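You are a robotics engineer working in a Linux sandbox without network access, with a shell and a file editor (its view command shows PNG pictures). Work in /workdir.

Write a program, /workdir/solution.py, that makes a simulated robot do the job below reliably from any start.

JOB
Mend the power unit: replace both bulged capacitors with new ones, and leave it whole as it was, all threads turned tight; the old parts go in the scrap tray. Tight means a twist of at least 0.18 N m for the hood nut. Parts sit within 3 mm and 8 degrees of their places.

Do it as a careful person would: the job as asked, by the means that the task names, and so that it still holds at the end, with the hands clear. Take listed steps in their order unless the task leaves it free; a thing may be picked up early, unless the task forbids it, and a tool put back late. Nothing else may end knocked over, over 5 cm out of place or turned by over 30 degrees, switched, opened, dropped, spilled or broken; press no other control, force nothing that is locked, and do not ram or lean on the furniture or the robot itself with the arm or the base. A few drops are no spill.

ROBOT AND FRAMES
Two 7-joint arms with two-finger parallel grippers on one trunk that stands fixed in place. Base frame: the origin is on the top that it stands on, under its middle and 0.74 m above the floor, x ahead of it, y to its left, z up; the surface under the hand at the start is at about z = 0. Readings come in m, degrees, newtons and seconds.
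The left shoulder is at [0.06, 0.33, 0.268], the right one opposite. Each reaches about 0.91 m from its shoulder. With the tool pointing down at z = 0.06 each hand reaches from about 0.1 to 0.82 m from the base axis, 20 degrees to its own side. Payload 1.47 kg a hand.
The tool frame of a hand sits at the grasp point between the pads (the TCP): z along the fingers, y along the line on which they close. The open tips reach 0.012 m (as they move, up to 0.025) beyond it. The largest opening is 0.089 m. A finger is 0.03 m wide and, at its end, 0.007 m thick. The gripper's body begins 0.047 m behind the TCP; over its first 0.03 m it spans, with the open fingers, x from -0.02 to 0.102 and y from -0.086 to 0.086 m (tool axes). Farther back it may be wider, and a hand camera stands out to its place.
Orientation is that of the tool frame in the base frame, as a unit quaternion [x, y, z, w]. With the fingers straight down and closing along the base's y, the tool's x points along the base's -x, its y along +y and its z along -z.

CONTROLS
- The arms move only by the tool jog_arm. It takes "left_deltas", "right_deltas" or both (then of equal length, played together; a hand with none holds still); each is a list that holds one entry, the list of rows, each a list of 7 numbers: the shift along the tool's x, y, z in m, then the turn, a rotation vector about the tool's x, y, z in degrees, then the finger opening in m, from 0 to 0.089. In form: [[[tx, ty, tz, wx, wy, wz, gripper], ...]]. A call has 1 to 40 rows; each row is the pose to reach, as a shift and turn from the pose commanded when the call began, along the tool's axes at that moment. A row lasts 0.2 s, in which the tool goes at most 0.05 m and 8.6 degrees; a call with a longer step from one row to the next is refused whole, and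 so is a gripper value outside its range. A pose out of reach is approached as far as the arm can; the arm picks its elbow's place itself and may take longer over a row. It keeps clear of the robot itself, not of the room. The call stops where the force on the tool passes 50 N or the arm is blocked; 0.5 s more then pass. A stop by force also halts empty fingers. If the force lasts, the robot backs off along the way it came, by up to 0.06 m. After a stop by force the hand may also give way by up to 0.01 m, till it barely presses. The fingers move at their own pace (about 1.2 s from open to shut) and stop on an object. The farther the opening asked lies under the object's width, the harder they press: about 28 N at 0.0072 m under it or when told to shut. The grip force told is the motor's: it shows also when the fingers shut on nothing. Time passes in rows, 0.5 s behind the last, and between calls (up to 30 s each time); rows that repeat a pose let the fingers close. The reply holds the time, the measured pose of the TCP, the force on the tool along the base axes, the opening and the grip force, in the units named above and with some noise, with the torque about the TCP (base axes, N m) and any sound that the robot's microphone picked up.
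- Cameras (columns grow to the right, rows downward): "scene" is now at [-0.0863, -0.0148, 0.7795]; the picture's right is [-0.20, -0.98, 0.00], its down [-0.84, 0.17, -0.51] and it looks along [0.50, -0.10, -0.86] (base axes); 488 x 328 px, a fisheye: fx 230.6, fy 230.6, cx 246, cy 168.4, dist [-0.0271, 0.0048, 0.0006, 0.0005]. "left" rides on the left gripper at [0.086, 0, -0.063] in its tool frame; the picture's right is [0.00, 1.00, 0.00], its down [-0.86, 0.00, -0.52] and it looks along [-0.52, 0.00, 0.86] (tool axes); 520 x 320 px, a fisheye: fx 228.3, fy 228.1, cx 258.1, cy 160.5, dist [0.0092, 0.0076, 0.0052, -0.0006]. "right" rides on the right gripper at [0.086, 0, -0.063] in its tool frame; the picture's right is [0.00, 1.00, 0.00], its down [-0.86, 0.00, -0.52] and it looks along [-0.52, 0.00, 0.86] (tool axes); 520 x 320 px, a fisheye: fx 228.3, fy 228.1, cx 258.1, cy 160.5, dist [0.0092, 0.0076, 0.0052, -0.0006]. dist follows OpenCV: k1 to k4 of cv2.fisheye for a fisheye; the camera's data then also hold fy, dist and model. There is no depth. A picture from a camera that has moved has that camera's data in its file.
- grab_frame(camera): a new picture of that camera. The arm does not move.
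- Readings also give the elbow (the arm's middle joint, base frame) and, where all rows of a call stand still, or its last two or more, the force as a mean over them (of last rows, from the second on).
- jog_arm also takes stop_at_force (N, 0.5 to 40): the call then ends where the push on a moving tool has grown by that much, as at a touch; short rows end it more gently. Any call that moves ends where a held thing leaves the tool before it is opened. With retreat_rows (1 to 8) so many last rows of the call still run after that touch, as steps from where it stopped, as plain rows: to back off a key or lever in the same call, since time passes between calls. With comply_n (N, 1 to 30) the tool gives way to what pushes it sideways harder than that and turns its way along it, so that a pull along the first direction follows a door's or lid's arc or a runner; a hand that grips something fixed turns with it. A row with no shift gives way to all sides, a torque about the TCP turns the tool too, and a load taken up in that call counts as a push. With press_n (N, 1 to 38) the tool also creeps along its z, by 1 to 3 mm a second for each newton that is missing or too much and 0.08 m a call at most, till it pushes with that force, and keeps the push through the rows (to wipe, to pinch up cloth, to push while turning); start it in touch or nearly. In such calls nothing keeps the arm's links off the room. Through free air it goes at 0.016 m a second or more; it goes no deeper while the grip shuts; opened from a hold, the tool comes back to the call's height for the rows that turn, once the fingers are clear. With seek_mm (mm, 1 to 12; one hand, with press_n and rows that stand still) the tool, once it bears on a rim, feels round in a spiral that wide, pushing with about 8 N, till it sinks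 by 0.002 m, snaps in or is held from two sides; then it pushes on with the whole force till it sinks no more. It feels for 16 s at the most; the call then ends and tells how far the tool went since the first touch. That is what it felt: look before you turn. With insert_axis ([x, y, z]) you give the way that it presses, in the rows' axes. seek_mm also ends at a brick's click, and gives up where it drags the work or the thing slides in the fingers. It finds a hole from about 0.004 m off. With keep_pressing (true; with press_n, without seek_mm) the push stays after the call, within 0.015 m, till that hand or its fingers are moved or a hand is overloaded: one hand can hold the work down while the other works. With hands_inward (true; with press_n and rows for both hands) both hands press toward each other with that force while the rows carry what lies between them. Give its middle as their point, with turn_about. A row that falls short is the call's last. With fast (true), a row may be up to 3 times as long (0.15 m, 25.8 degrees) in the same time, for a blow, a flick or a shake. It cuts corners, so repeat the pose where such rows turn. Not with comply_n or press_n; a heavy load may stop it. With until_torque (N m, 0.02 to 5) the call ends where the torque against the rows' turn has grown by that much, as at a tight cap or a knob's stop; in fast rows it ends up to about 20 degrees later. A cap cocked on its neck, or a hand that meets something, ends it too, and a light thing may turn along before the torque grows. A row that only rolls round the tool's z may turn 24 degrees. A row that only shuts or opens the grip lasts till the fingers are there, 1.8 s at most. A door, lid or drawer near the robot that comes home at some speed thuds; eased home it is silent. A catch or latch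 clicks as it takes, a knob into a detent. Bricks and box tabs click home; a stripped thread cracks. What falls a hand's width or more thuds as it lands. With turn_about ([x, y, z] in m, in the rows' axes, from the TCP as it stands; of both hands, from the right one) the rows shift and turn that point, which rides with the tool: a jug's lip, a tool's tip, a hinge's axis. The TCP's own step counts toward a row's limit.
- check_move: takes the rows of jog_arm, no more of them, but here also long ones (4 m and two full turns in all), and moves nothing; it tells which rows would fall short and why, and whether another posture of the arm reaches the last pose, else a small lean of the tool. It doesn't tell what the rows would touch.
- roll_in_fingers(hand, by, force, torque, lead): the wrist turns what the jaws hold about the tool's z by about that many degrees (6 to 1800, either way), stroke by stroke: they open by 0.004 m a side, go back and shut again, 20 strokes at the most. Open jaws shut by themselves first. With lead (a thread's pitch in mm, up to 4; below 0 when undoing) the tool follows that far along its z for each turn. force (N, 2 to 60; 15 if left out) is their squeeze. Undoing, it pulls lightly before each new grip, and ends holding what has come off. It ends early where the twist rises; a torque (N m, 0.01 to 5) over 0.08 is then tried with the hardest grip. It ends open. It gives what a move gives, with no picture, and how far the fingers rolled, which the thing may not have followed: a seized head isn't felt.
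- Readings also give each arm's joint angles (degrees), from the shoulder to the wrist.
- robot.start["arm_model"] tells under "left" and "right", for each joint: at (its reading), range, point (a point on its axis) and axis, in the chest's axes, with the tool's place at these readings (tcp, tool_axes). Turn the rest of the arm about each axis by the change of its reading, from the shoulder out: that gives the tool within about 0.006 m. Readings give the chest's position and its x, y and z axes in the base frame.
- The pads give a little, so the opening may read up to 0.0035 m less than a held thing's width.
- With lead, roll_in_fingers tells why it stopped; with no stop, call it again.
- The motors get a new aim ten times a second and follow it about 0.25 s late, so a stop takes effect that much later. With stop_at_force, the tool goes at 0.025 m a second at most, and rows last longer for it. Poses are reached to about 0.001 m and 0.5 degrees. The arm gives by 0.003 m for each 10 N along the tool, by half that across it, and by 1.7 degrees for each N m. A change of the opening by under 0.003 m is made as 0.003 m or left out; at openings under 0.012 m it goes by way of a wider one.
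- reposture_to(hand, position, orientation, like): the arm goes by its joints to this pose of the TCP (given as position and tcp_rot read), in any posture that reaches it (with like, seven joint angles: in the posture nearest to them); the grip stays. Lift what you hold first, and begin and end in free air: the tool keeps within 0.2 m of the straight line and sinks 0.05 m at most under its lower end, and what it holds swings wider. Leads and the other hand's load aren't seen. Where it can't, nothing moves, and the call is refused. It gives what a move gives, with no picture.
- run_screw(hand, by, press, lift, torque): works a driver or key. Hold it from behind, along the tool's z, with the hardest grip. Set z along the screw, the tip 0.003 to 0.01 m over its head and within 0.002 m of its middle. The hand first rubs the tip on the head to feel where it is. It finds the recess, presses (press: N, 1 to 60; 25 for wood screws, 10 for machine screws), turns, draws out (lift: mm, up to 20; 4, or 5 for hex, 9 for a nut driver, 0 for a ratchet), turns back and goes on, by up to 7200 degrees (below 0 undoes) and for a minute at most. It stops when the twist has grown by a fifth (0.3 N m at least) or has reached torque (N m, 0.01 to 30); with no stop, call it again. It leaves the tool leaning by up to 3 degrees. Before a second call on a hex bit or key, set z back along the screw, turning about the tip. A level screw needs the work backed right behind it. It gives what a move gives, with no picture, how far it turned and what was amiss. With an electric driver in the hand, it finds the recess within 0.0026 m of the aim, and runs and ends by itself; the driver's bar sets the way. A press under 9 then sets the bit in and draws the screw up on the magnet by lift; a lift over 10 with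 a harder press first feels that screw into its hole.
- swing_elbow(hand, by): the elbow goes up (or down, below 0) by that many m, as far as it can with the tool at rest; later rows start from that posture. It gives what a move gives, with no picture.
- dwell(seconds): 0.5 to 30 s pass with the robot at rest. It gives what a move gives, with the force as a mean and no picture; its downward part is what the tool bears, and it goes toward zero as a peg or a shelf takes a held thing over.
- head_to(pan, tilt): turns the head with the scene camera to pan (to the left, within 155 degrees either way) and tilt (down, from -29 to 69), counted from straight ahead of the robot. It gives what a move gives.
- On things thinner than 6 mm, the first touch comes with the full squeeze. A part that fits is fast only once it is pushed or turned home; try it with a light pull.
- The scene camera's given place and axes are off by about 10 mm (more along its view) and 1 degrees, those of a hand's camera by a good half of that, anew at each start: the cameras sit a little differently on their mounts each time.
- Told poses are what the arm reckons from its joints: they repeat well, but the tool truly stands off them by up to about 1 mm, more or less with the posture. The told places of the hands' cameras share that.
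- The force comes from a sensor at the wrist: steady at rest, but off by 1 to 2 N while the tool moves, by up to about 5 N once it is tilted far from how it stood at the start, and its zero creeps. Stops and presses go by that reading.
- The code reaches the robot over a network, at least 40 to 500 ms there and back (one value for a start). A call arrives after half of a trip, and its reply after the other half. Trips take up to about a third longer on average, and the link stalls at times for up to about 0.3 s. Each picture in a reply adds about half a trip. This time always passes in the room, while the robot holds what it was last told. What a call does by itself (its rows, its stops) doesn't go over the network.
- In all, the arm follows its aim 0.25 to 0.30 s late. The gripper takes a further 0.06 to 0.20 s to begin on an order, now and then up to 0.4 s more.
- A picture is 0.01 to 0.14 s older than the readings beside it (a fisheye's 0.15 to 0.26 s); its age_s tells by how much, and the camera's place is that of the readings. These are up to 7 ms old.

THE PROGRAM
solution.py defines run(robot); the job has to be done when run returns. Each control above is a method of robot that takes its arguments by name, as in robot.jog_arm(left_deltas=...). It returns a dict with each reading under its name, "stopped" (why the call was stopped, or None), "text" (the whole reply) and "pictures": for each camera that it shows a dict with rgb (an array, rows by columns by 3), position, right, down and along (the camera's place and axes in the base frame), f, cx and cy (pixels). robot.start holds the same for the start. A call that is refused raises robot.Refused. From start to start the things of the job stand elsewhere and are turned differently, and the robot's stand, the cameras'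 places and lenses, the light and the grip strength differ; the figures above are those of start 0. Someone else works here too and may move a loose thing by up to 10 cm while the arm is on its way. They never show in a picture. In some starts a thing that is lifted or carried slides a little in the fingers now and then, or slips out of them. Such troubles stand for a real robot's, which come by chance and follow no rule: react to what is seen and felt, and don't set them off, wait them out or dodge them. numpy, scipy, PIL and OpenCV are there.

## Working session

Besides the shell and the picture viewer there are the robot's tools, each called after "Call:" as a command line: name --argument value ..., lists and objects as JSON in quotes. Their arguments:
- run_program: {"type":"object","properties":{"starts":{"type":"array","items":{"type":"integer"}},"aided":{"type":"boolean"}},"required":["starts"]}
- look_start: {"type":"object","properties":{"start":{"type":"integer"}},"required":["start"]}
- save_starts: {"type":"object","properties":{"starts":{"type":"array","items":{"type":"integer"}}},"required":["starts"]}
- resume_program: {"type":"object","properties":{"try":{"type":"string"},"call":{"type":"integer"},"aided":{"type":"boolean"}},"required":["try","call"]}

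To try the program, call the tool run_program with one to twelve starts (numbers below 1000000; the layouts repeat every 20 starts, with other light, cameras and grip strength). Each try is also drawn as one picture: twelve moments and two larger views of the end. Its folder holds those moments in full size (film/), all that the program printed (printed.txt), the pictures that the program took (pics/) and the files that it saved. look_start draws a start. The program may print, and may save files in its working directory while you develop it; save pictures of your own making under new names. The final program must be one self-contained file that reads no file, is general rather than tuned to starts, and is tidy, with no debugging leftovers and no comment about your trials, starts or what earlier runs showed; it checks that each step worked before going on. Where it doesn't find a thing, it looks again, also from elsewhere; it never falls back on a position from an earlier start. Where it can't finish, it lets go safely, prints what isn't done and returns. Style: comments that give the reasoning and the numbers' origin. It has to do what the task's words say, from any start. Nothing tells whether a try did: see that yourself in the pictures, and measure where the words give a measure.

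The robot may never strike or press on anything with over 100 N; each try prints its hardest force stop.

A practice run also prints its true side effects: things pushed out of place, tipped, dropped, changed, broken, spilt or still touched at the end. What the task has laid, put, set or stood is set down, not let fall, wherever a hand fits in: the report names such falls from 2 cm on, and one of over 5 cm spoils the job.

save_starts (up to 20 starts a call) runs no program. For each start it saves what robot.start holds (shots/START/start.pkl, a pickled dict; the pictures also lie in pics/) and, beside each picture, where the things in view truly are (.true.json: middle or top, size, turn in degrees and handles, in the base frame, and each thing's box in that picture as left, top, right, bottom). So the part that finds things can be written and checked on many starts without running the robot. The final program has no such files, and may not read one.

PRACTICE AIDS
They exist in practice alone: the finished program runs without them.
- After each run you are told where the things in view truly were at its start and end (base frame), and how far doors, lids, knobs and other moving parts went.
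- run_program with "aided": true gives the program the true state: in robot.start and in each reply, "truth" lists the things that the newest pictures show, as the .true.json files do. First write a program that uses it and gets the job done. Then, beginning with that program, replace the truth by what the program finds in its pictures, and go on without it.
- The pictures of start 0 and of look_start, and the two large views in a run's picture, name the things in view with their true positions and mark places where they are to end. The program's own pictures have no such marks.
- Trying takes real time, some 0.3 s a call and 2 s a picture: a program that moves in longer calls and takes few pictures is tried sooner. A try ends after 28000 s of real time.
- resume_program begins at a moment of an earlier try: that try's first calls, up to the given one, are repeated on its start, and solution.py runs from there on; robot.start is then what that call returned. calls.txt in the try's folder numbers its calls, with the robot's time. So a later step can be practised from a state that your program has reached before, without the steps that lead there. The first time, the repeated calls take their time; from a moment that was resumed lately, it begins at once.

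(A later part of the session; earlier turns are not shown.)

```bash
cd /workdir; cat src/s2_vision.py
```

```text
# ---------------------------------------------------------------------------- shapes
# A shape lists the edges that an eye at a given place sees of a part, as short pieces in the
# part's own frame.  Seen from the eye, each piece has the higher "tone" on its left; the tone
# is a mix of red, green and blue that sets the part off from what lies round it.

Shape = namedtuple('Shape', 'edges tone size')
PALE, WARM, RED = (0.3, 0.4, 0.3), (0.7, 0.6, -1.0), (1.2, -1.2, 0.0)


def chop(corners, step, closed=True):
    """The line through the corners, cut into pieces no longer than step."""
    corners = np.asarray(corners, float)
    starts, ends = (corners, np.roll(corners, -1, 0)) if closed else (corners[:-1], corners[1:])
    counts = np.maximum(np.ceil(np.linalg.norm(ends - starts, axis=1) / step), 1).astype(int)
    side = np.repeat(np.arange(len(starts)), counts)
    index = np.arange(len(side)) - np.repeat(np.cumsum(counts) - counts, counts)
    shares = (index[:, None] + [0, 1]) / counts[side, None]
    return starts[side, None] + shares[..., None] * (ends - starts)[side, None]


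def circle(radius, z, y=0.0, count=24):
    angles = np.arange(count) * 2 * np.pi / count
    return np.column_stack([radius * np.cos(angles), y + radius * np.sin(angles), np.full(count, z)])


def rectangle(half_x, half_y, z, x=0.0, y=0.0):
    return np.array([[x + half_x, y + half_y, z], [x - half_x, y + half_y, z],
                     [x - half_x, y - half_y, z], [x + half_x, y - half_y, z]])


def lattice(half_x, half_y):
    x, y = np.meshgrid(np.arange(-half_x, half_x, 0.002), np.arange(-half_y, half_y, 0.002))
    return np.dstack([x, y, 0 * x])


def silhouette(top, depth, eye, step):
    """Outline, as the eye sees it, of the convex prism that reaches depth below the face top."""
    corners = np.vstack([top, top - [0, 0, depth]])
    ahead = corners.mean(0) - eye
    across = np.cross(ahead, np.eye(3)[np.argmin(np.abs(ahead))])
    seen = (corners - eye) @ np.column_stack([across, np.cross(across, ahead), ahead])
    flat = (seen[:, :2] / seen[:, 2:] * 1000).astype(np.float32)
    return chop(corners[cv2.convexHull(flat, returnPoints=False).ravel()], step)


def sunk(pieces):
    """The same edges with the lower tone inside: a hole, a slot or a dark body."""
    return pieces[:, ::-1]


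# Four groups of eight vent slots; the origin is the middle of the hood's top.
VENTS = np.vstack([sunk(chop(rectangle(0.0212, 0.0012, 0, x, y + 0.00636 * (k - 3.5)), 0.011))
                   for x in (-0.0288, 0.0288) for y in (-0.0617, 0.0617) for k in range(8)])


def hood_edges(eye):
    return np.vstack([VENTS, chop(rectangle(0.063, 0.114, 0), 0.012)])


def base_edges(eye):
    """The open unit: the rim of its base, and the board but for the side of the heat sink."""
    return np.vstack([chop(rectangle(0.0688, 0.1217, 0), 0.005), chop(rectangle(0.058, 0.108, 0), 0.005, closed=False)])


def bar_edges(eye):
    parts = [silhouette(rectangle(0.008, 0.107, 0), BAR_H, eye, 0.004)]
    for y in STUDS:
        # One sees through a hole between the near half of its top rim and the far half of
        # its lower rim, but only when looking down steeply.
        towards = eye - [0, y, 0]
        if np.hypot(*towards[:2]) < 0.6 * towards[2]:
            for z, side in ((0, 1), (-BAR_H, -1)):
                rim = chop(circle(0.004, z, y, 16), 0.004)
                parts.append(sunk(rim[side * (rim.mean(1) - [0, y, z]) @ towards > 0]))
    return np.vstack(parts)


def nut_edges(eye):
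    """The origin is the middle of its top.  The collar shows only from the side."""
    disc = silhouette(circle(0.0136, 0), DISC_H, eye, 0.004)            # over the knurl
    if eye[2] > 0.4 * np.linalg.norm(eye):
        return np.vstack([disc, sunk(chop(circle(0.003, 0, count=8), 0.004))])
    collar = silhouette(circle(0.007, -DISC_H), NUT_H - DISC_H, eye, 0.004)
    return np.vstack([disc, collar[collar[:, :, 2].mean(1) < -DISC_H - 0.001]])


def hole_edges(eye):
    return sunk(chop(circle(0.00825, 0, count=16), 0.004))


def holder_edges(eye):
    body = silhouette(rectangle(0.018, 0.053, 0), HOLDER_Z - MAT_Z, eye, 0.004)
    return np.vstack([body] + [hole_edges(eye) + [0, y, 0] for y in HOLES])


def tray_edges(eye):
    rim = np.vstack([circle(0.010, 0, count=12) + corner for corner in rectangle(0.038, 0.055, 0)])
    return silhouette(rim, TRAY_Z - MAT_Z, eye, 0.006)


def cap_marks(eye):
    """The pale stripe (towards x) and the bare top (towards z); the origin is the body's middle."""
    angles = np.radians(np.linspace(-STRIPE, STRIPE, 5))
    arc = np.column_stack([CAP_R * np.cos(angles), CAP_R * np.sin(angles), np.full(5, 0.0012 - CAP_H / 2)])
    stripe = chop(np.vstack([arc, arc[::-1] * [1, 1, -1]]), 0.004)
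    middles = stripe.mean(1)
    sight = (eye - middles) / np.linalg.norm(eye - middles, axis=1, keepdims=True)
    parts = [stripe[(middles * sight)[:, :2].sum(1) > 0.2 * CAP_R]]
    if eye[2] - CAP_H / 2 > 0.35 * np.linalg.norm(eye):
        parts.append(chop(circle(0.01065, CAP_H / 2), 0.004))
    return np.vstack(parts)


def cap_edges(eye):
    body = sunk(silhouette(circle(0.0123, CAP_H / 2), CAP_H, eye, 0.004))
    middles = body.mean(1)
    on_stripe = np.abs(heading(middles.T)) < STRIPE + 10
    return np.vstack([body[~on_stripe], cap_marks(eye)])


HOOD = Shape(hood_edges, PALE, 0.135)
BASE = Shape(base_edges, WARM, 0.145)
BAR = Shape(bar_edges, RED, 0.112)
NUT = Shape(nut_edges, WARM, 0.028)
HOLDER = Shape(holder_edges, WARM, 0.088)       # with what may stand in it
HOLE = Shape(hole_edges, WARM, 0.012)
TRAY = Shape(tray_edges, WARM, 0.100)
CAP = Shape(cap_edges, PALE, 0.040)
HELD_CAP = Shape(cap_marks, PALE, 0.040)       # the dark fingers hide the body's outline


def lying(towards, roll=0):
    """A capacitor on its side, its top pointing to the given heading; stripe up at roll 0."""
    return turn('z', towards + 180) @ turn('y', -90) @ turn('z', roll)


# ---------------------------------------------------------------------------- seeing

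Match = namedtuple('Match', 'pose quality evidence')
FAINT = 0.04                     # tone step per pixel, over brightness, that is half an edge


def best_of(matches):
    return max(matches, key=lambda match: match.evidence)


def sample(image, pixels):
    """Values of the image between its pixels; zero outside it."""
    flat = np.asarray(pixels, np.float32).reshape(-1, pixels.shape[-2], 2)
    values = cv2.remap(image, flat, None, cv2.INTER_CUBIC)
    return values.reshape(pixels.shape[:-1] + image.shape[2:])


def slopes(rgb, tone):
    """Gradient of a tone, relative to the brightness there so that shade does not matter."""
    smooth = cv2.GaussianBlur(rgb, (0, 0), 0.7)
    plane = smooth @ np.float32(tone)
    light = cv2.GaussianBlur(rgb.max(2), (0, 0), 3) + 12
    return np.dstack([cv2.Sobel(plane, cv2.CV_32F, 1, 0), cv2.Sobel(plane, cv2.CV_32F, 0, 1)]) / (8 * light[..., None])


def saturate(gradient):
    """Keeps an edge's direction and caps its strength, so that no one edge outvotes the rest."""
    return gradient / np.sqrt((gradient ** 2).sum(-1, keepdims=True) + FAINT ** 2)


class View:
    """One picture of the hand's fisheye camera, with the tool's pose when it was taken."""

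    def __init__(self, picture, tool, mount, opening):
        self.lens, self.rgb = picture, picture['rgb'].astype(np.float32)
        self.tool, self.eye, self.opening = tool, tool @ mount, opening
        self.gradients = {}

    def pixels(self, points):
        ray = self.eye.local(points)
        radius = np.hypot(ray[..., 0], ray[..., 1]) + 1e-12
        angle = np.arctan2(radius, ray[..., 2])
        scale = angle * np.polyval([*self.lens['dist'][::-1], 1], angle ** 2) / radius
        return ray[..., :2] * scale[..., None] * [self.lens['f'], self.lens['fy']] + [self.lens['cx'], self.lens['cy']]

    def shows(self, points):
        """Which points are in the picture and not behind a finger."""
        pixels = self.pixels(points)
        seen = np.all((pixels > 4) & (pixels < np.subtract(self.rgb.shape[1::-1], 5)), -1)
        eye = self.tool.local(self.eye.p)
        sight = self.tool.local(points) - eye
        for x in (0.015, 0.005, -0.005, -0.015):                        # slices through the fingers
            share = (x - eye[0]) / np.minimum(sight[..., 0], -1e-9)
            beside = np.abs(eye[1] + share * sight[..., 1]) - self.opening / 2
            up = REACH_OF_TIPS - eye[2] - share * sight[..., 2]
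            seen &= (share > 1) | (up < -0.002) | (beside < -0.001) | (beside > finger_thickness(up) + 0.002)
        return seen

    def colours(self, points):
        return sample(self.rgb, self.pixels(points))

    def gradient(self, tone):
        if tone not in self.gradients:
            self.gradients[tone] = slopes(self.rgb, tone)
        return self.gradients[tone]

    def plan(self, centre, half, step):
        """The level plane through centre as seen from above: x to the right, y upward."""
        offsets = np.arange(-half, half + 1) * step
        x, y = np.meshgrid(offsets, -offsets)
        return self.colours(centre + np.dstack([x, y, 0 * x]))


def left_normals(ends):
    """Normals, as long as the pieces, of pieces given in picture coordinates (rows downward)."""
    run = ends[:, 1] - ends[:, 0]
    return np.column_stack([run[:, 1], -run[:, 0]])


def search(view, shape, centre, reach, turns):
    """Slides the shape's edges over the level plane through centre, in each of the turns.

    Returns the placements within reach of centre that beat their neighbours, best first."""
    height = view.eye.p[2] - centre[2]
    step = np.linalg.norm(view.eye.p - centre) / view.lens['f']         # about one pixel
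    half, slide = int(shape.size / step), int(reach / step) + 1
    field = saturate(slopes(view.plan(centre, half + slide, step), shape.tone))
    field = cv2.GaussianBlur(field, (0, 0), 0.8)
    scores, lengths = [], []
    for R in turns:
        pose = Pose(centre, R)
        rays = pose(shape.edges(pose.local(view.eye.p))) - view.eye.p
        ends = (view.eye.p + rays * height / -rays[..., 2:] - centre)[..., :2] * [1, -1] / step
        normals = left_normals(ends)
        cells = np.clip(np.rint(ends.mean(1)).astype(int) + half, 0, 2 * half)
        kernel = np.zeros((2 * half + 1, 2 * half + 1, 2), np.float32)
        np.add.at(kernel, (cells[:, 1], cells[:, 0]), normals)
        lengths.append(np.linalg.norm(normals, axis=1).sum() + 1e-9)
        # Turns show different amounts of edge: prefer the one that explains the most of them.
        scores.append(cv2.matchTemplate(field, kernel, cv2.TM_CCORR) - np.float32(0.25 * lengths[-1]))
    best, which = np.max(scores, 0), np.argmax(scores, 0)
    rows, columns = np.nonzero(best == cv2.dilate(best, np.ones((int(0.02 / step) | 1,) * 2)))
    peaks = sorted(zip(best[rows, columns], rows, columns), reverse=True)[:4]
    return [Match(Pose(centre + np.array([column - slide, slide - row, 0]) * step, turns[which[row, column]]),
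                  score / lengths[which[row, column]] + 0.25, score) for score, row, column in peaks]


def trace(view, shape, pose, reach):
    """For each piece of edge in view, finds the steepest step of tone within reach (pixels).

    Returns the pieces' middles (own frame), normals and lengths (pixels), where along the
    normal the step lies, and how well the picture agrees with the edge as it is placed now."""
    pieces = shape.edges(pose.local(view.eye.p))
    pieces = pieces[view.shows(pose(pieces.mean(1)))]
    if not len(pieces):
        return None
    middles = pieces.mean(1)
    normals = left_normals(view.pixels(pose(pieces)))
    lengths = np.linalg.norm(normals, axis=1) + 1e-9
    normals /= lengths[:, None]
    offsets = np.arange(-reach, reach + 0.01, 0.125)
    spots = view.pixels(pose(middles))[:, None] + offsets[:, None] * normals[:, None]
    gradient = sample(view.gradient(shape.tone), spots)
    steepness = np.einsum('ijk,ik->ij', gradient, normals)
    peak = steepness.argmax(1)
    rows = np.arange(len(peak))
    agreement = np.einsum('ijk,ik->ij', saturate(gradient), normals)
    found = np.clip(agreement[rows, peak], 0, 1) * (peak > 0) * (peak < len(offsets) - 1)
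    goals = (spots[rows, peak] * normals).sum(1)
    return middles, normals, lengths, goals, found, agreement[:, len(offsets) // 2]


def fit(views, shape, guess, rise=0.0, tilt=0.0, spin=20.0):
    """Moves the guess until the shape's edges lie on those of the pictures.

    rise (m), tilt and spin (about the part's own z) say how far the guess may be off."""
    slack = np.maximum([0.01, 0.01, rise, tilt, tilt, spin], 1e-7)
    step = np.zeros(6)
    for reach in (3.0, 2.0, 1.5, 1.5):
        traces = [(view, trace(view, shape, guess.nudged(step * slack), reach)) for view in views]
        traces = [(view, found) for view, found in traces if found]

        def misfit(step):
            pose = guess.nudged(step * slack)
            return np.concatenate([step] + [((view.pixels(pose(middles)) * normals).sum(1) - goals) * found
                                            * np.sqrt(np.minimum(lengths, 6) / 2)
                                            for view, (middles, normals, lengths, goals, found, _) in traces])

        step = least_squares(misfit, step, loss='soft_l1', f_scale=0.5, max_nfev=6).x
    pose = guess.nudged(step * slack)
    traces = [found for found in (trace(view, shape, pose, 0.125) for view in views) if found]
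    lengths = np.concatenate([[0]] + [found[2] for found in traces])
    agreement = np.concatenate([[0]] + [found[5] for found in traces])
    whole = sum(np.linalg.norm(left_normals(view.pixels(pose(shape.edges(pose.local(view.eye.p))))), axis=1).sum()
                for view in views)
    # Edges outside the picture count half against the match, so that a sliver cannot pass.
    quality = lengths @ agreement / max((lengths.sum() + whole) / 2, 1)
    return Match(pose, quality, lengths @ (agreement - 0.4))


def refine(view, shape, guess, reach=0.012, rise=0.002):
    """Fits a shape that is expected within reach, and some degrees, of the guess."""
    turns = [guess.R @ turn('z', angle) for angle in range(-8, 9, 2)]
    return fit([view], shape, search(view, shape, guess.p, reach, turns)[0].pose, rise)


def triangulate(views, shape, guess):
    """Fits a shape to several views, its height being unsure along the first one's line of sight."""
    sight = (guess.p - views[0].eye.p) / (guess.p[2] - views[0].eye.p[2])
    return best_of(fit(views, shape, Pose(guess.p + rise * sight, guess.R), rise=0.004) for rise in np.linspace(-0.008, 0.008, 5))


def scan(view, shape, centre, span, turns):
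    """Rough placements within span of centre, best first.

    A part with some height looks different from place to place, so the area goes by tiles."""
    count = int(np.ceil(span / (1.2 * shape.size)))
    offsets = (np.arange(count) * 2 + 1 - count) * span / count
    tiles = [centre + [x, y, 0] for x in offsets for y in offsets]
    return sorted((match for tile in tiles if view.shows(tile + rectangle(*[span / count / 2] * 2, 0)).any()
                   for match in search(view, shape, tile, span / count, turns)), key=lambda match: -match.evidence)


def pins_show(views, cap, end):
    """How clearly thin bright lines stand out beyond one end (-1 or 1) of a lying capacitor.

    Blue is used because the pins are bright in it and the wood and the tray are not."""
    clearest = 0.0
    for view in views:
        if end * cap.local(view.eye.p)[2] < -0.045:                     # the body hides that end
            continue
        side = np.cross(cap.R[:, 2], view.eye.p - cap.p)
        side /= np.linalg.norm(side)
        beyond = end * (CAP_H / 2 + np.linspace(0.002, 0.006, 5))
        points = cap.p + beyond[:, None, None] * cap.R[:, 2] + np.linspace(-0.009, 0.009, 37)[:, None] * side
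        profile = view.colours(points)[..., 2].mean(0, keepdims=True)
        lines = cv2.morphologyEx(profile, cv2.MORPH_TOPHAT, np.ones((1, 9)))
        clearest = max(clearest, lines.max() / (profile.mean() + 12))
    return clearest


def collar_shows(view, nut):
    """How sharply, in a slanting view, a collar breaks the smooth face that a flat nut turns up."""
    face = nut(np.vstack([circle(radius, 0) for radius in (0.006, 0.007, 0.008, 0.009)]))
    steep = np.linalg.norm(sample(view.gradient(WARM), view.pixels(face)), axis=-1)
    return np.percentile(steep, 85) / FAINT


def stained(views, cap):
    """Share of a capacitor's top that is brown from leaking: 0.6 if it is bulged, else none."""
    top = cap(np.vstack([circle(radius, CAP_H / 2) for radius in (0.003, 0.005, 0.007, 0.0085)]))
    brown = []
    for view in views:
        sight = view.eye.p - top.mean(0)
        if sight @ cap.R[:, 2] > 0.3 * np.linalg.norm(sight):
            red, _, blue = view.colours(top).T
            brown.extend((red > 1.8 * blue + 8)[view.shows(top)])
    return np.mean(brown) if brown else 0.0


def stripe_heading(views, cap):
    """Which way a standing capacitor's stripe faces; if no view shows it, away from them all."""
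    ring = circle(CAP_R, 0, count=120)
    skin = cap.p + ring + np.linspace(-0.012, 0.012, 5)[:, None, None] * cap.R[:, 2]
    votes = np.zeros(len(ring))
    for view in views:
        sight = view.eye.p - skin
        facing = view.shows(skin) & ((sight * ring).sum(-1) > 0.15 * CAP_R * np.linalg.norm(sight, axis=-1))
        if facing.any():
            # The stripe is over twice as bright as the body, which is most of what is seen.
            bright = view.colours(skin).min(-1)
            votes += (facing * np.clip(bright / (np.percentile(bright[facing], 25) + 5) - 1.5, -0.5, 0.5)).sum(0)
    angles = heading(ring.T)
    gaps = np.abs(wrap(angles[:, None] - angles))
    return angles[np.argmax(((gaps < STRIPE) + 0.02 * (1 - gaps / 180)) @ votes)]


def covered(view, place, half_x, half_y):
    """Share of a rectangle on the tray's floor where something hides its yellow."""
    red, green, blue = view.colours(place(lattice(half_x, half_y))).T
    return np.mean(np.minimum(red, 1.25 * green) < 2 * blue + 8)


def plain(view, place, half_x, half_y):
    """Whether the picture shows a level rectangle whole and without a sharp edge in it."""
    points = place(lattice(half_x, half_y))
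    if not view.shows(points).all():
        return False
    steep = [np.linalg.norm(sample(view.gradient(tone), view.pixels(points)), axis=-1) for tone in (PALE, WARM)]
    return np.count_nonzero(np.maximum(*steep) > 1.5 * FAINT) < 5


def calibrate(views, mount, hood):
    """The camera's true seat on the hand and the hood's pose, from several views of the hood.

    The told seat is off by some millimetres, more than a pin's or a stud's play.  The hood's
    vents make a sharp pattern, and only the true seat lets all views agree on where it is."""
    marks = rectangle(0.05, 0.085, 0)
    for _ in range(2):
        views = [View(view.lens, view.tool, mount, view.opening) for view in views]
        seen = []
        for view in views:
            rough = [search(view, HOOD, hood.p + [0, 0, rise], 0.025, [hood.R @ turn('z', a) for a in (-2, 0, 2)])[0]
                     for rise in (-0.008, 0, 0.008)]
            match = fit([view], HOOD, max(rough, key=lambda m: m.quality).pose, rise=0.02, tilt=3)
            if match.quality > 0.4:
                seen.append((view, view.pixels(match.pose(marks))))
        if len(seen) < 4:
            return mount, hood, np.inf

        def solution(x):
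            return mount.nudged(x[:6] * np.repeat([0.001, 1], 3)), hood.nudged([x[6] / 1000, x[7] / 1000, 0, 0, 0, x[8]])

        def misfit(x):
            seat, place = solution(x)
            for view, _ in seen:
                view.eye = view.tool @ seat
            return np.concatenate([(view.pixels(place(marks)) - pixels).ravel() for view, pixels in seen])

        result = least_squares(misfit, np.zeros(9), loss='soft_l1', f_scale=0.5)
        mount, hood = solution(result.x)
    return mount, hood, np.sqrt(np.mean(result.fun ** 2))
```

```bash
cd /workdir; cat src/s3_arm.py src/s4_hand.py
```

```text
# ---------------------------------------------------------------------------- moving

class Trouble(Exception):
    """A step did not work; it may be worth another try."""


class Dropped(Trouble):
    """What the fingers held is no longer between them."""


class Moved(Trouble):
    """The unit is not where it was."""


# Where the tool is: at yaw 0 the camera is on the robot's side; a positive lean tips the
# camera's side up.  The yaw is never wrapped, for the wrist cannot turn all the way round.
Stance = namedtuple('Stance', 'p yaw lean', defaults=(0.0,))
WRIST_RANGE = 150.0              # of the last joint's 175: nearer its end the elbow swings away


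def tool_pose(stance):
    return Pose(stance.p, turn('z', stance.yaw) @ turn('y', stance.lean) @ np.diag([-1.0, 1.0, -1.0]))


def raised(stance, by):
    return stance._replace(p=stance.p + [0, 0, by])


def between(a, b, share):
    return Stance(*(u + share * (v - u) for u, v in zip(a, b)))


class Arm:
    """One arm, moved along straight lines between stances."""

    def __init__(self, robot, side):
        self.robot, self.side = robot, side
        self.shoulder = np.array([0.06, 0.33 if side == 'left' else -0.33, 0.268])
        self.read(robot.start)
        # Yaws are counted so that the wrist is in the middle with the camera away from the shoulder.
        self.aim = self.measured(self.joints[6] + heading(self.pose.p - self.shoulder) + 180)._replace(lean=0.0)
        self.opening = min(self.width, 0.089)
        self.holding = None      # width of the thing in the fingers

    def read(self, reply):
        def reading(name):
            return np.array(reply[f'{self.side}_{name}'], float)

        self.pose = Pose(reading('position'), Rotation.from_quat(reading('tcp_rot')).as_matrix())
        self.force, self.torque = reading('contact_force'), reading('wrist_torque')
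        self.width, self.joints = float(reading('gripper_width')), reading('joint angles')
        self.text = reply['text']

    def measured(self, near_yaw):
        R = self.pose.R
        yaw = near_yaw + wrap(heading(R[:, 1]) - 90 - near_yaw)
        return Stance(self.pose.p, yaw, np.degrees(np.arctan2(R[2, 0], -R[2, 2])))

    def middle_yaw(self, point):
        """The yaw at which the left wrist would be in the middle of its range above point."""
        swing = wrap(heading(point - self.shoulder) - heading(self.aim.p - self.shoulder))
        return self.aim.yaw - self.joints[6] + swing

    def easy_yaw(self, point, yaw, period=360, spread=WRIST_RANGE):
        """The like of yaw that is nearest the middle of the wrist's range, or as near as it goes."""
        middle = self.middle_yaw(point)
        return middle + np.clip(wrap(yaw - middle, period), -spread, spread)

    def deltas(self, rows):
        """jog_arm's argument for (stance, opening) rows."""
        start, table = tool_pose(self.aim), []
        for stance, opening in rows:
            step = start.inverse() @ tool_pose(stance)
            spin = Rotation.from_matrix(step.R).as_rotvec(degrees=True)
            if stance.lean == self.aim.lean == 0:                       # a plain roll may pass 180
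                spin = [0, 0, self.aim.yaw - stance.yaw]
            table.append([float(value) for value in (*step.p, *spin, opening)])
        return {f'{self.side}_deltas': [table]}

    def line(self, start, goal, opening, stride=0.045):
        """Rows from start to goal, each within jog_arm's limits."""
        length, yaw, lean = np.linalg.norm(goal.p - start.p), goal.yaw - start.yaw, goal.lean - start.lean
        twist = 8.4 if start.lean or goal.lean or length > 0.005 else 23.9
        count = int(np.ceil(max(length / stride, np.hypot(yaw, lean) / twist, 1) - 1e-9))
        return [(between(start, goal, k / count), opening) for k in range(1, count)] + [(goal, opening)]

    def play(self, rows, **options):
        """Runs the rows; returns whether they were stopped on the way."""
        while rows:
            # A turn with a lean is written as one rotation vector, so it has to stay under 180.
            count = next((k for k, (stance, _) in enumerate(rows[:40]) if k and (stance.lean or self.aim.lean)
                          and abs(stance.yaw - self.aim.yaw) + abs(stance.lean - self.aim.lean) > 170), 40)
            batch, rows = rows[:count], rows[count:]
            reply = self.robot.jog_arm(**self.deltas(batch), **options)
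            self.read(reply)
            if reply['stopped']:
                path = [(self.aim, self.opening)] + batch
                passed = [(between(a, b, share), opening) for (a, _), (b, opening) in zip(path, path[1:])
                          for share in np.linspace(0, 1, 21)]
                self.aim, self.opening = min(passed, key=lambda row: np.hypot(*self.error(row[0]) * [1000, 1]))
            else:
                self.aim, self.opening = batch[-1]
            if self.holding and self.opening == 0 and self.width < self.holding - 0.006:
                self.holding = None
                raise Dropped('the part slipped out of the fingers')
            if reply['stopped']:
                return True
        return False

    def error(self, stance):
        """How far the tool is from the stance: (m, degrees)."""
        spin = Rotation.from_matrix(self.pose.R.T @ tool_pose(stance).R).magnitude()
        return np.array([np.linalg.norm(self.pose.p - stance.p), np.degrees(spin)])

    def go(self, *stances, opening=None, exact=False):
        """Through free air by way of the stances.  exact: correct even half a millimetre."""
        opening = self.opening if opening is None else opening
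        goal, rows = stances[-1], []
        for start, end in zip((self.aim,) + stances, stances):
            rows += self.line(start, end, opening, 0.03 if self.holding else 0.045)
        if self.play(rows + rows[-1:]):                                 # the last row twice, to come to rest
            raise Trouble('the hand was stopped on its way')
        distance, angle = self.error(goal)
        if distance > 0.0015 or angle > 0.8:
            self.aim = self.measured(goal.yaw)
            if distance > 0.012 or angle > 5:
                raise Trouble('the hand fell short of its goal')
        elif exact and distance > 0.0005:
            # The joints' play adds to a short move, so only part of the error is made up.
            self.aim = goal._replace(p=goal.p + 0.6 * (self.pose.p - goal.p))
        else:
            return
        self.play(self.line(self.aim, goal, opening) + [(goal, opening)])

    def feel(self, goal, force, stride=0.005):
        """Slowly to the goal; returns whether a push of that force ended the move first."""
        return self.play(self.line(self.aim, goal, self.opening, stride), stop_at_force=force)

    def descend(self, goal, exact=False):
        """Down to where the way should be free, slowly enough to stop if it is not."""
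        if self.feel(goal, 8):
            raise Trouble('something is in the way')
        if exact:
            self.go(goal, exact=True)

    def press(self, force, seconds, **options):
        """Pushes along the tool with a steady force."""
        self.play([(self.aim, self.opening)] * round(seconds / 0.2), press_n=force, **options)
        self.aim = self.measured(self.aim.yaw)._replace(lean=self.aim.lean)

    def fingers(self, opening):
        self.holding = None
        self.play([(self.aim, opening)])

    def straighten(self):
        """Puts the elbow back on top, the tool ending where it is; it may stray by some cm."""
        swing = heading(self.aim.p - self.shoulder)
        orientation = Rotation.from_matrix(tool_pose(self.aim).R).as_quat().tolist()
        joints = [-float(swing), 0, 0, 135, 0, 55, float(wrap(self.aim.yaw - swing - 180))]
        try:
            self.read(self.robot.reposture_to(hand=self.side, position=self.aim.p.tolist(), orientation=orientation, like=joints))
        except self.robot.Refused:
            print('the elbow stays as it is')

    def reaches(self, *stances):
        """Whether the arm can go by way of the stances without falling short."""
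        rows = [(between(start, end, share), self.opening)
                for start, end in zip((self.aim,) + stances, stances) for share in (0.25, 0.5, 0.75, 1)]
        return 'every row is in reach' in self.robot.check_move(**self.deltas(rows))['text']


# ---------------------------------------------------------------------------- room for the hand

# Something in the way, as an upright block: its level pose (with the height of its top) and size.
Block = namedtuple('Block', 'top half_x half_y')


def gripper_points(opening):
    """Points on the fingers, their links and the gripper's body, in the tool frame."""
    points = []
    for up in (0, 0.005, 0.010, 0.015, 0.025, 0.035, 0.045, 0.06):     # above the fingertips
        points += [[x, side * (opening / 2 + y), REACH_OF_TIPS - up] for side in (-1, 1)
                   for x in np.linspace(-0.015, 0.015, 7) for y in np.linspace(0, finger_thickness(up), 4)]
    wide = 0.0415 + opening / 2                                         # 0.086 when fully open
    points += [[x, y, -0.047] for x in np.linspace(-0.02, 0.102, 14) for y in np.linspace(-wide, wide, 14)]
    # Further back: the camera on one side, the motor's round housing on the other.
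    points += [[x, y, z] for x in (0.11, -0.04) for y in np.linspace(-0.04, 0.04, 9) for z in (-0.077, -0.11, -0.15)]
    return np.array(points)


def clearance(points, blocks):
    """The least distance of the points from the blocks; below zero if one is inside."""
    least = np.inf
    for block in blocks:
        local = block.top.local(points)
        beside = np.maximum(np.abs(local[:, 0]) - block.half_x, np.abs(local[:, 1]) - block.half_y)
        least = min(least, np.maximum(beside, local[:, 2]).min())
    return least


def cap_block(cap):
    """A capacitor with its pins, standing or lying."""
    flat = np.hypot(*cap.R[:2, 2])
    middle = cap([0, 0, -PIN_H / 2])
    top = cap.p[2] + abs(cap.R[2, 2]) * CAP_H / 2 + flat * CAP_R
    return Block(level(middle, top, heading(cap.R[:, 2])), max(CAP_R, flat * (CAP_H + PIN_H) / 2), CAP_R)


def tray_blocks(tray):
    return [Block(tray @ Pose([side * 0.046, 0, 0]), 0.002, 0.065) for side in (-1, 1)] + \
           [Block(tray @ Pose([0, side * 0.063, 0]), 0.048, 0.002) for side in (-1, 1)]


def unit_blocks(unit, sockets):
    """The open unit: base, heat sink with transformer, studs and the capacitors in it."""
    return [Block(unit @ Pose([0, 0, BOARD_Z - 0.002]), 0.069, 0.122), Block(unit @ Pose([0.044, 0, 0.06]), 0.015, 0.08)] + \
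           [Block(unit @ Pose([0, y, STUD_Z]), 0.008, 0.008) for y in STUDS] + \
           [Block(unit @ Pose([0, y, BOARD_Z + CAP_H]), CAP_R, CAP_R) for y in sockets]


def hood_blocks(hood):
    return [Block(hood, 0.063, 0.114), Block(hood @ Pose([0, 0, 0.020]), 0.008, 0.035)]


def stance_for(held, point, yaw, lean=None):
    """The stance at that yaw which has a held part's origin at point; without a lean, upright."""
    if lean is None:
        lean = np.degrees(np.arctan2(held.R[0, 2], -held.R[2, 2]))
        lean = lean if abs(lean) > 0.7 else 0.0
    return Stance(point - tool_pose(Stance(np.zeros(3), yaw, lean))(held.p), yaw, lean)


def yaw_in_hand(held):
    """By how much the upright part's yaw exceeds the tool's."""
    return (tool_pose(stance_for(held, np.zeros(3), 0.0)) @ held).yaw


def side_grasps(cap, yaw, lean, shifts):
    """(stance, opening) pairs that take a lying capacitor across its body, the roomiest first.

    The lowest corner of the fingertips stays 1.5 mm above what the capacitor lies on."""
    tool = tool_pose(Stance(np.zeros(3), yaw, lean)).R
    floor = cap.p[2] - CAP_R * np.hypot(*cap.R[:2, 2]) - abs(cap.R[2, 2]) * CAP_H / 2
    lowest = floor + 0.0015 - REACH_OF_TIPS * tool[2, 2] + 0.015 * abs(tool[2, 0])
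    for opening, aside in ((0.037, 0), (0.034, 0.0025), (0.034, -0.0025), (0.029, 0)):
        for shift in shifts:
            middle = cap([0, 0, shift]) + aside * tool[:, 1]
            depth = max((middle[2] - lowest) / tool[2, 2], 0.013)
            yield Stance(middle - depth * tool[:, 2], yaw, lean), opening


def roomiest(grasps, blocks):
    """The first grasp with 3 mm of room, else the one with the most: (room, stance, opening)."""
    rated = [(min(clearance(tool_pose(stance)(gripper_points(opening)), blocks), 0.003), stance, opening)
             for stance, opening in grasps]
    return max(rated, key=lambda grasp: grasp[0], default=(-np.inf, None, None))
```

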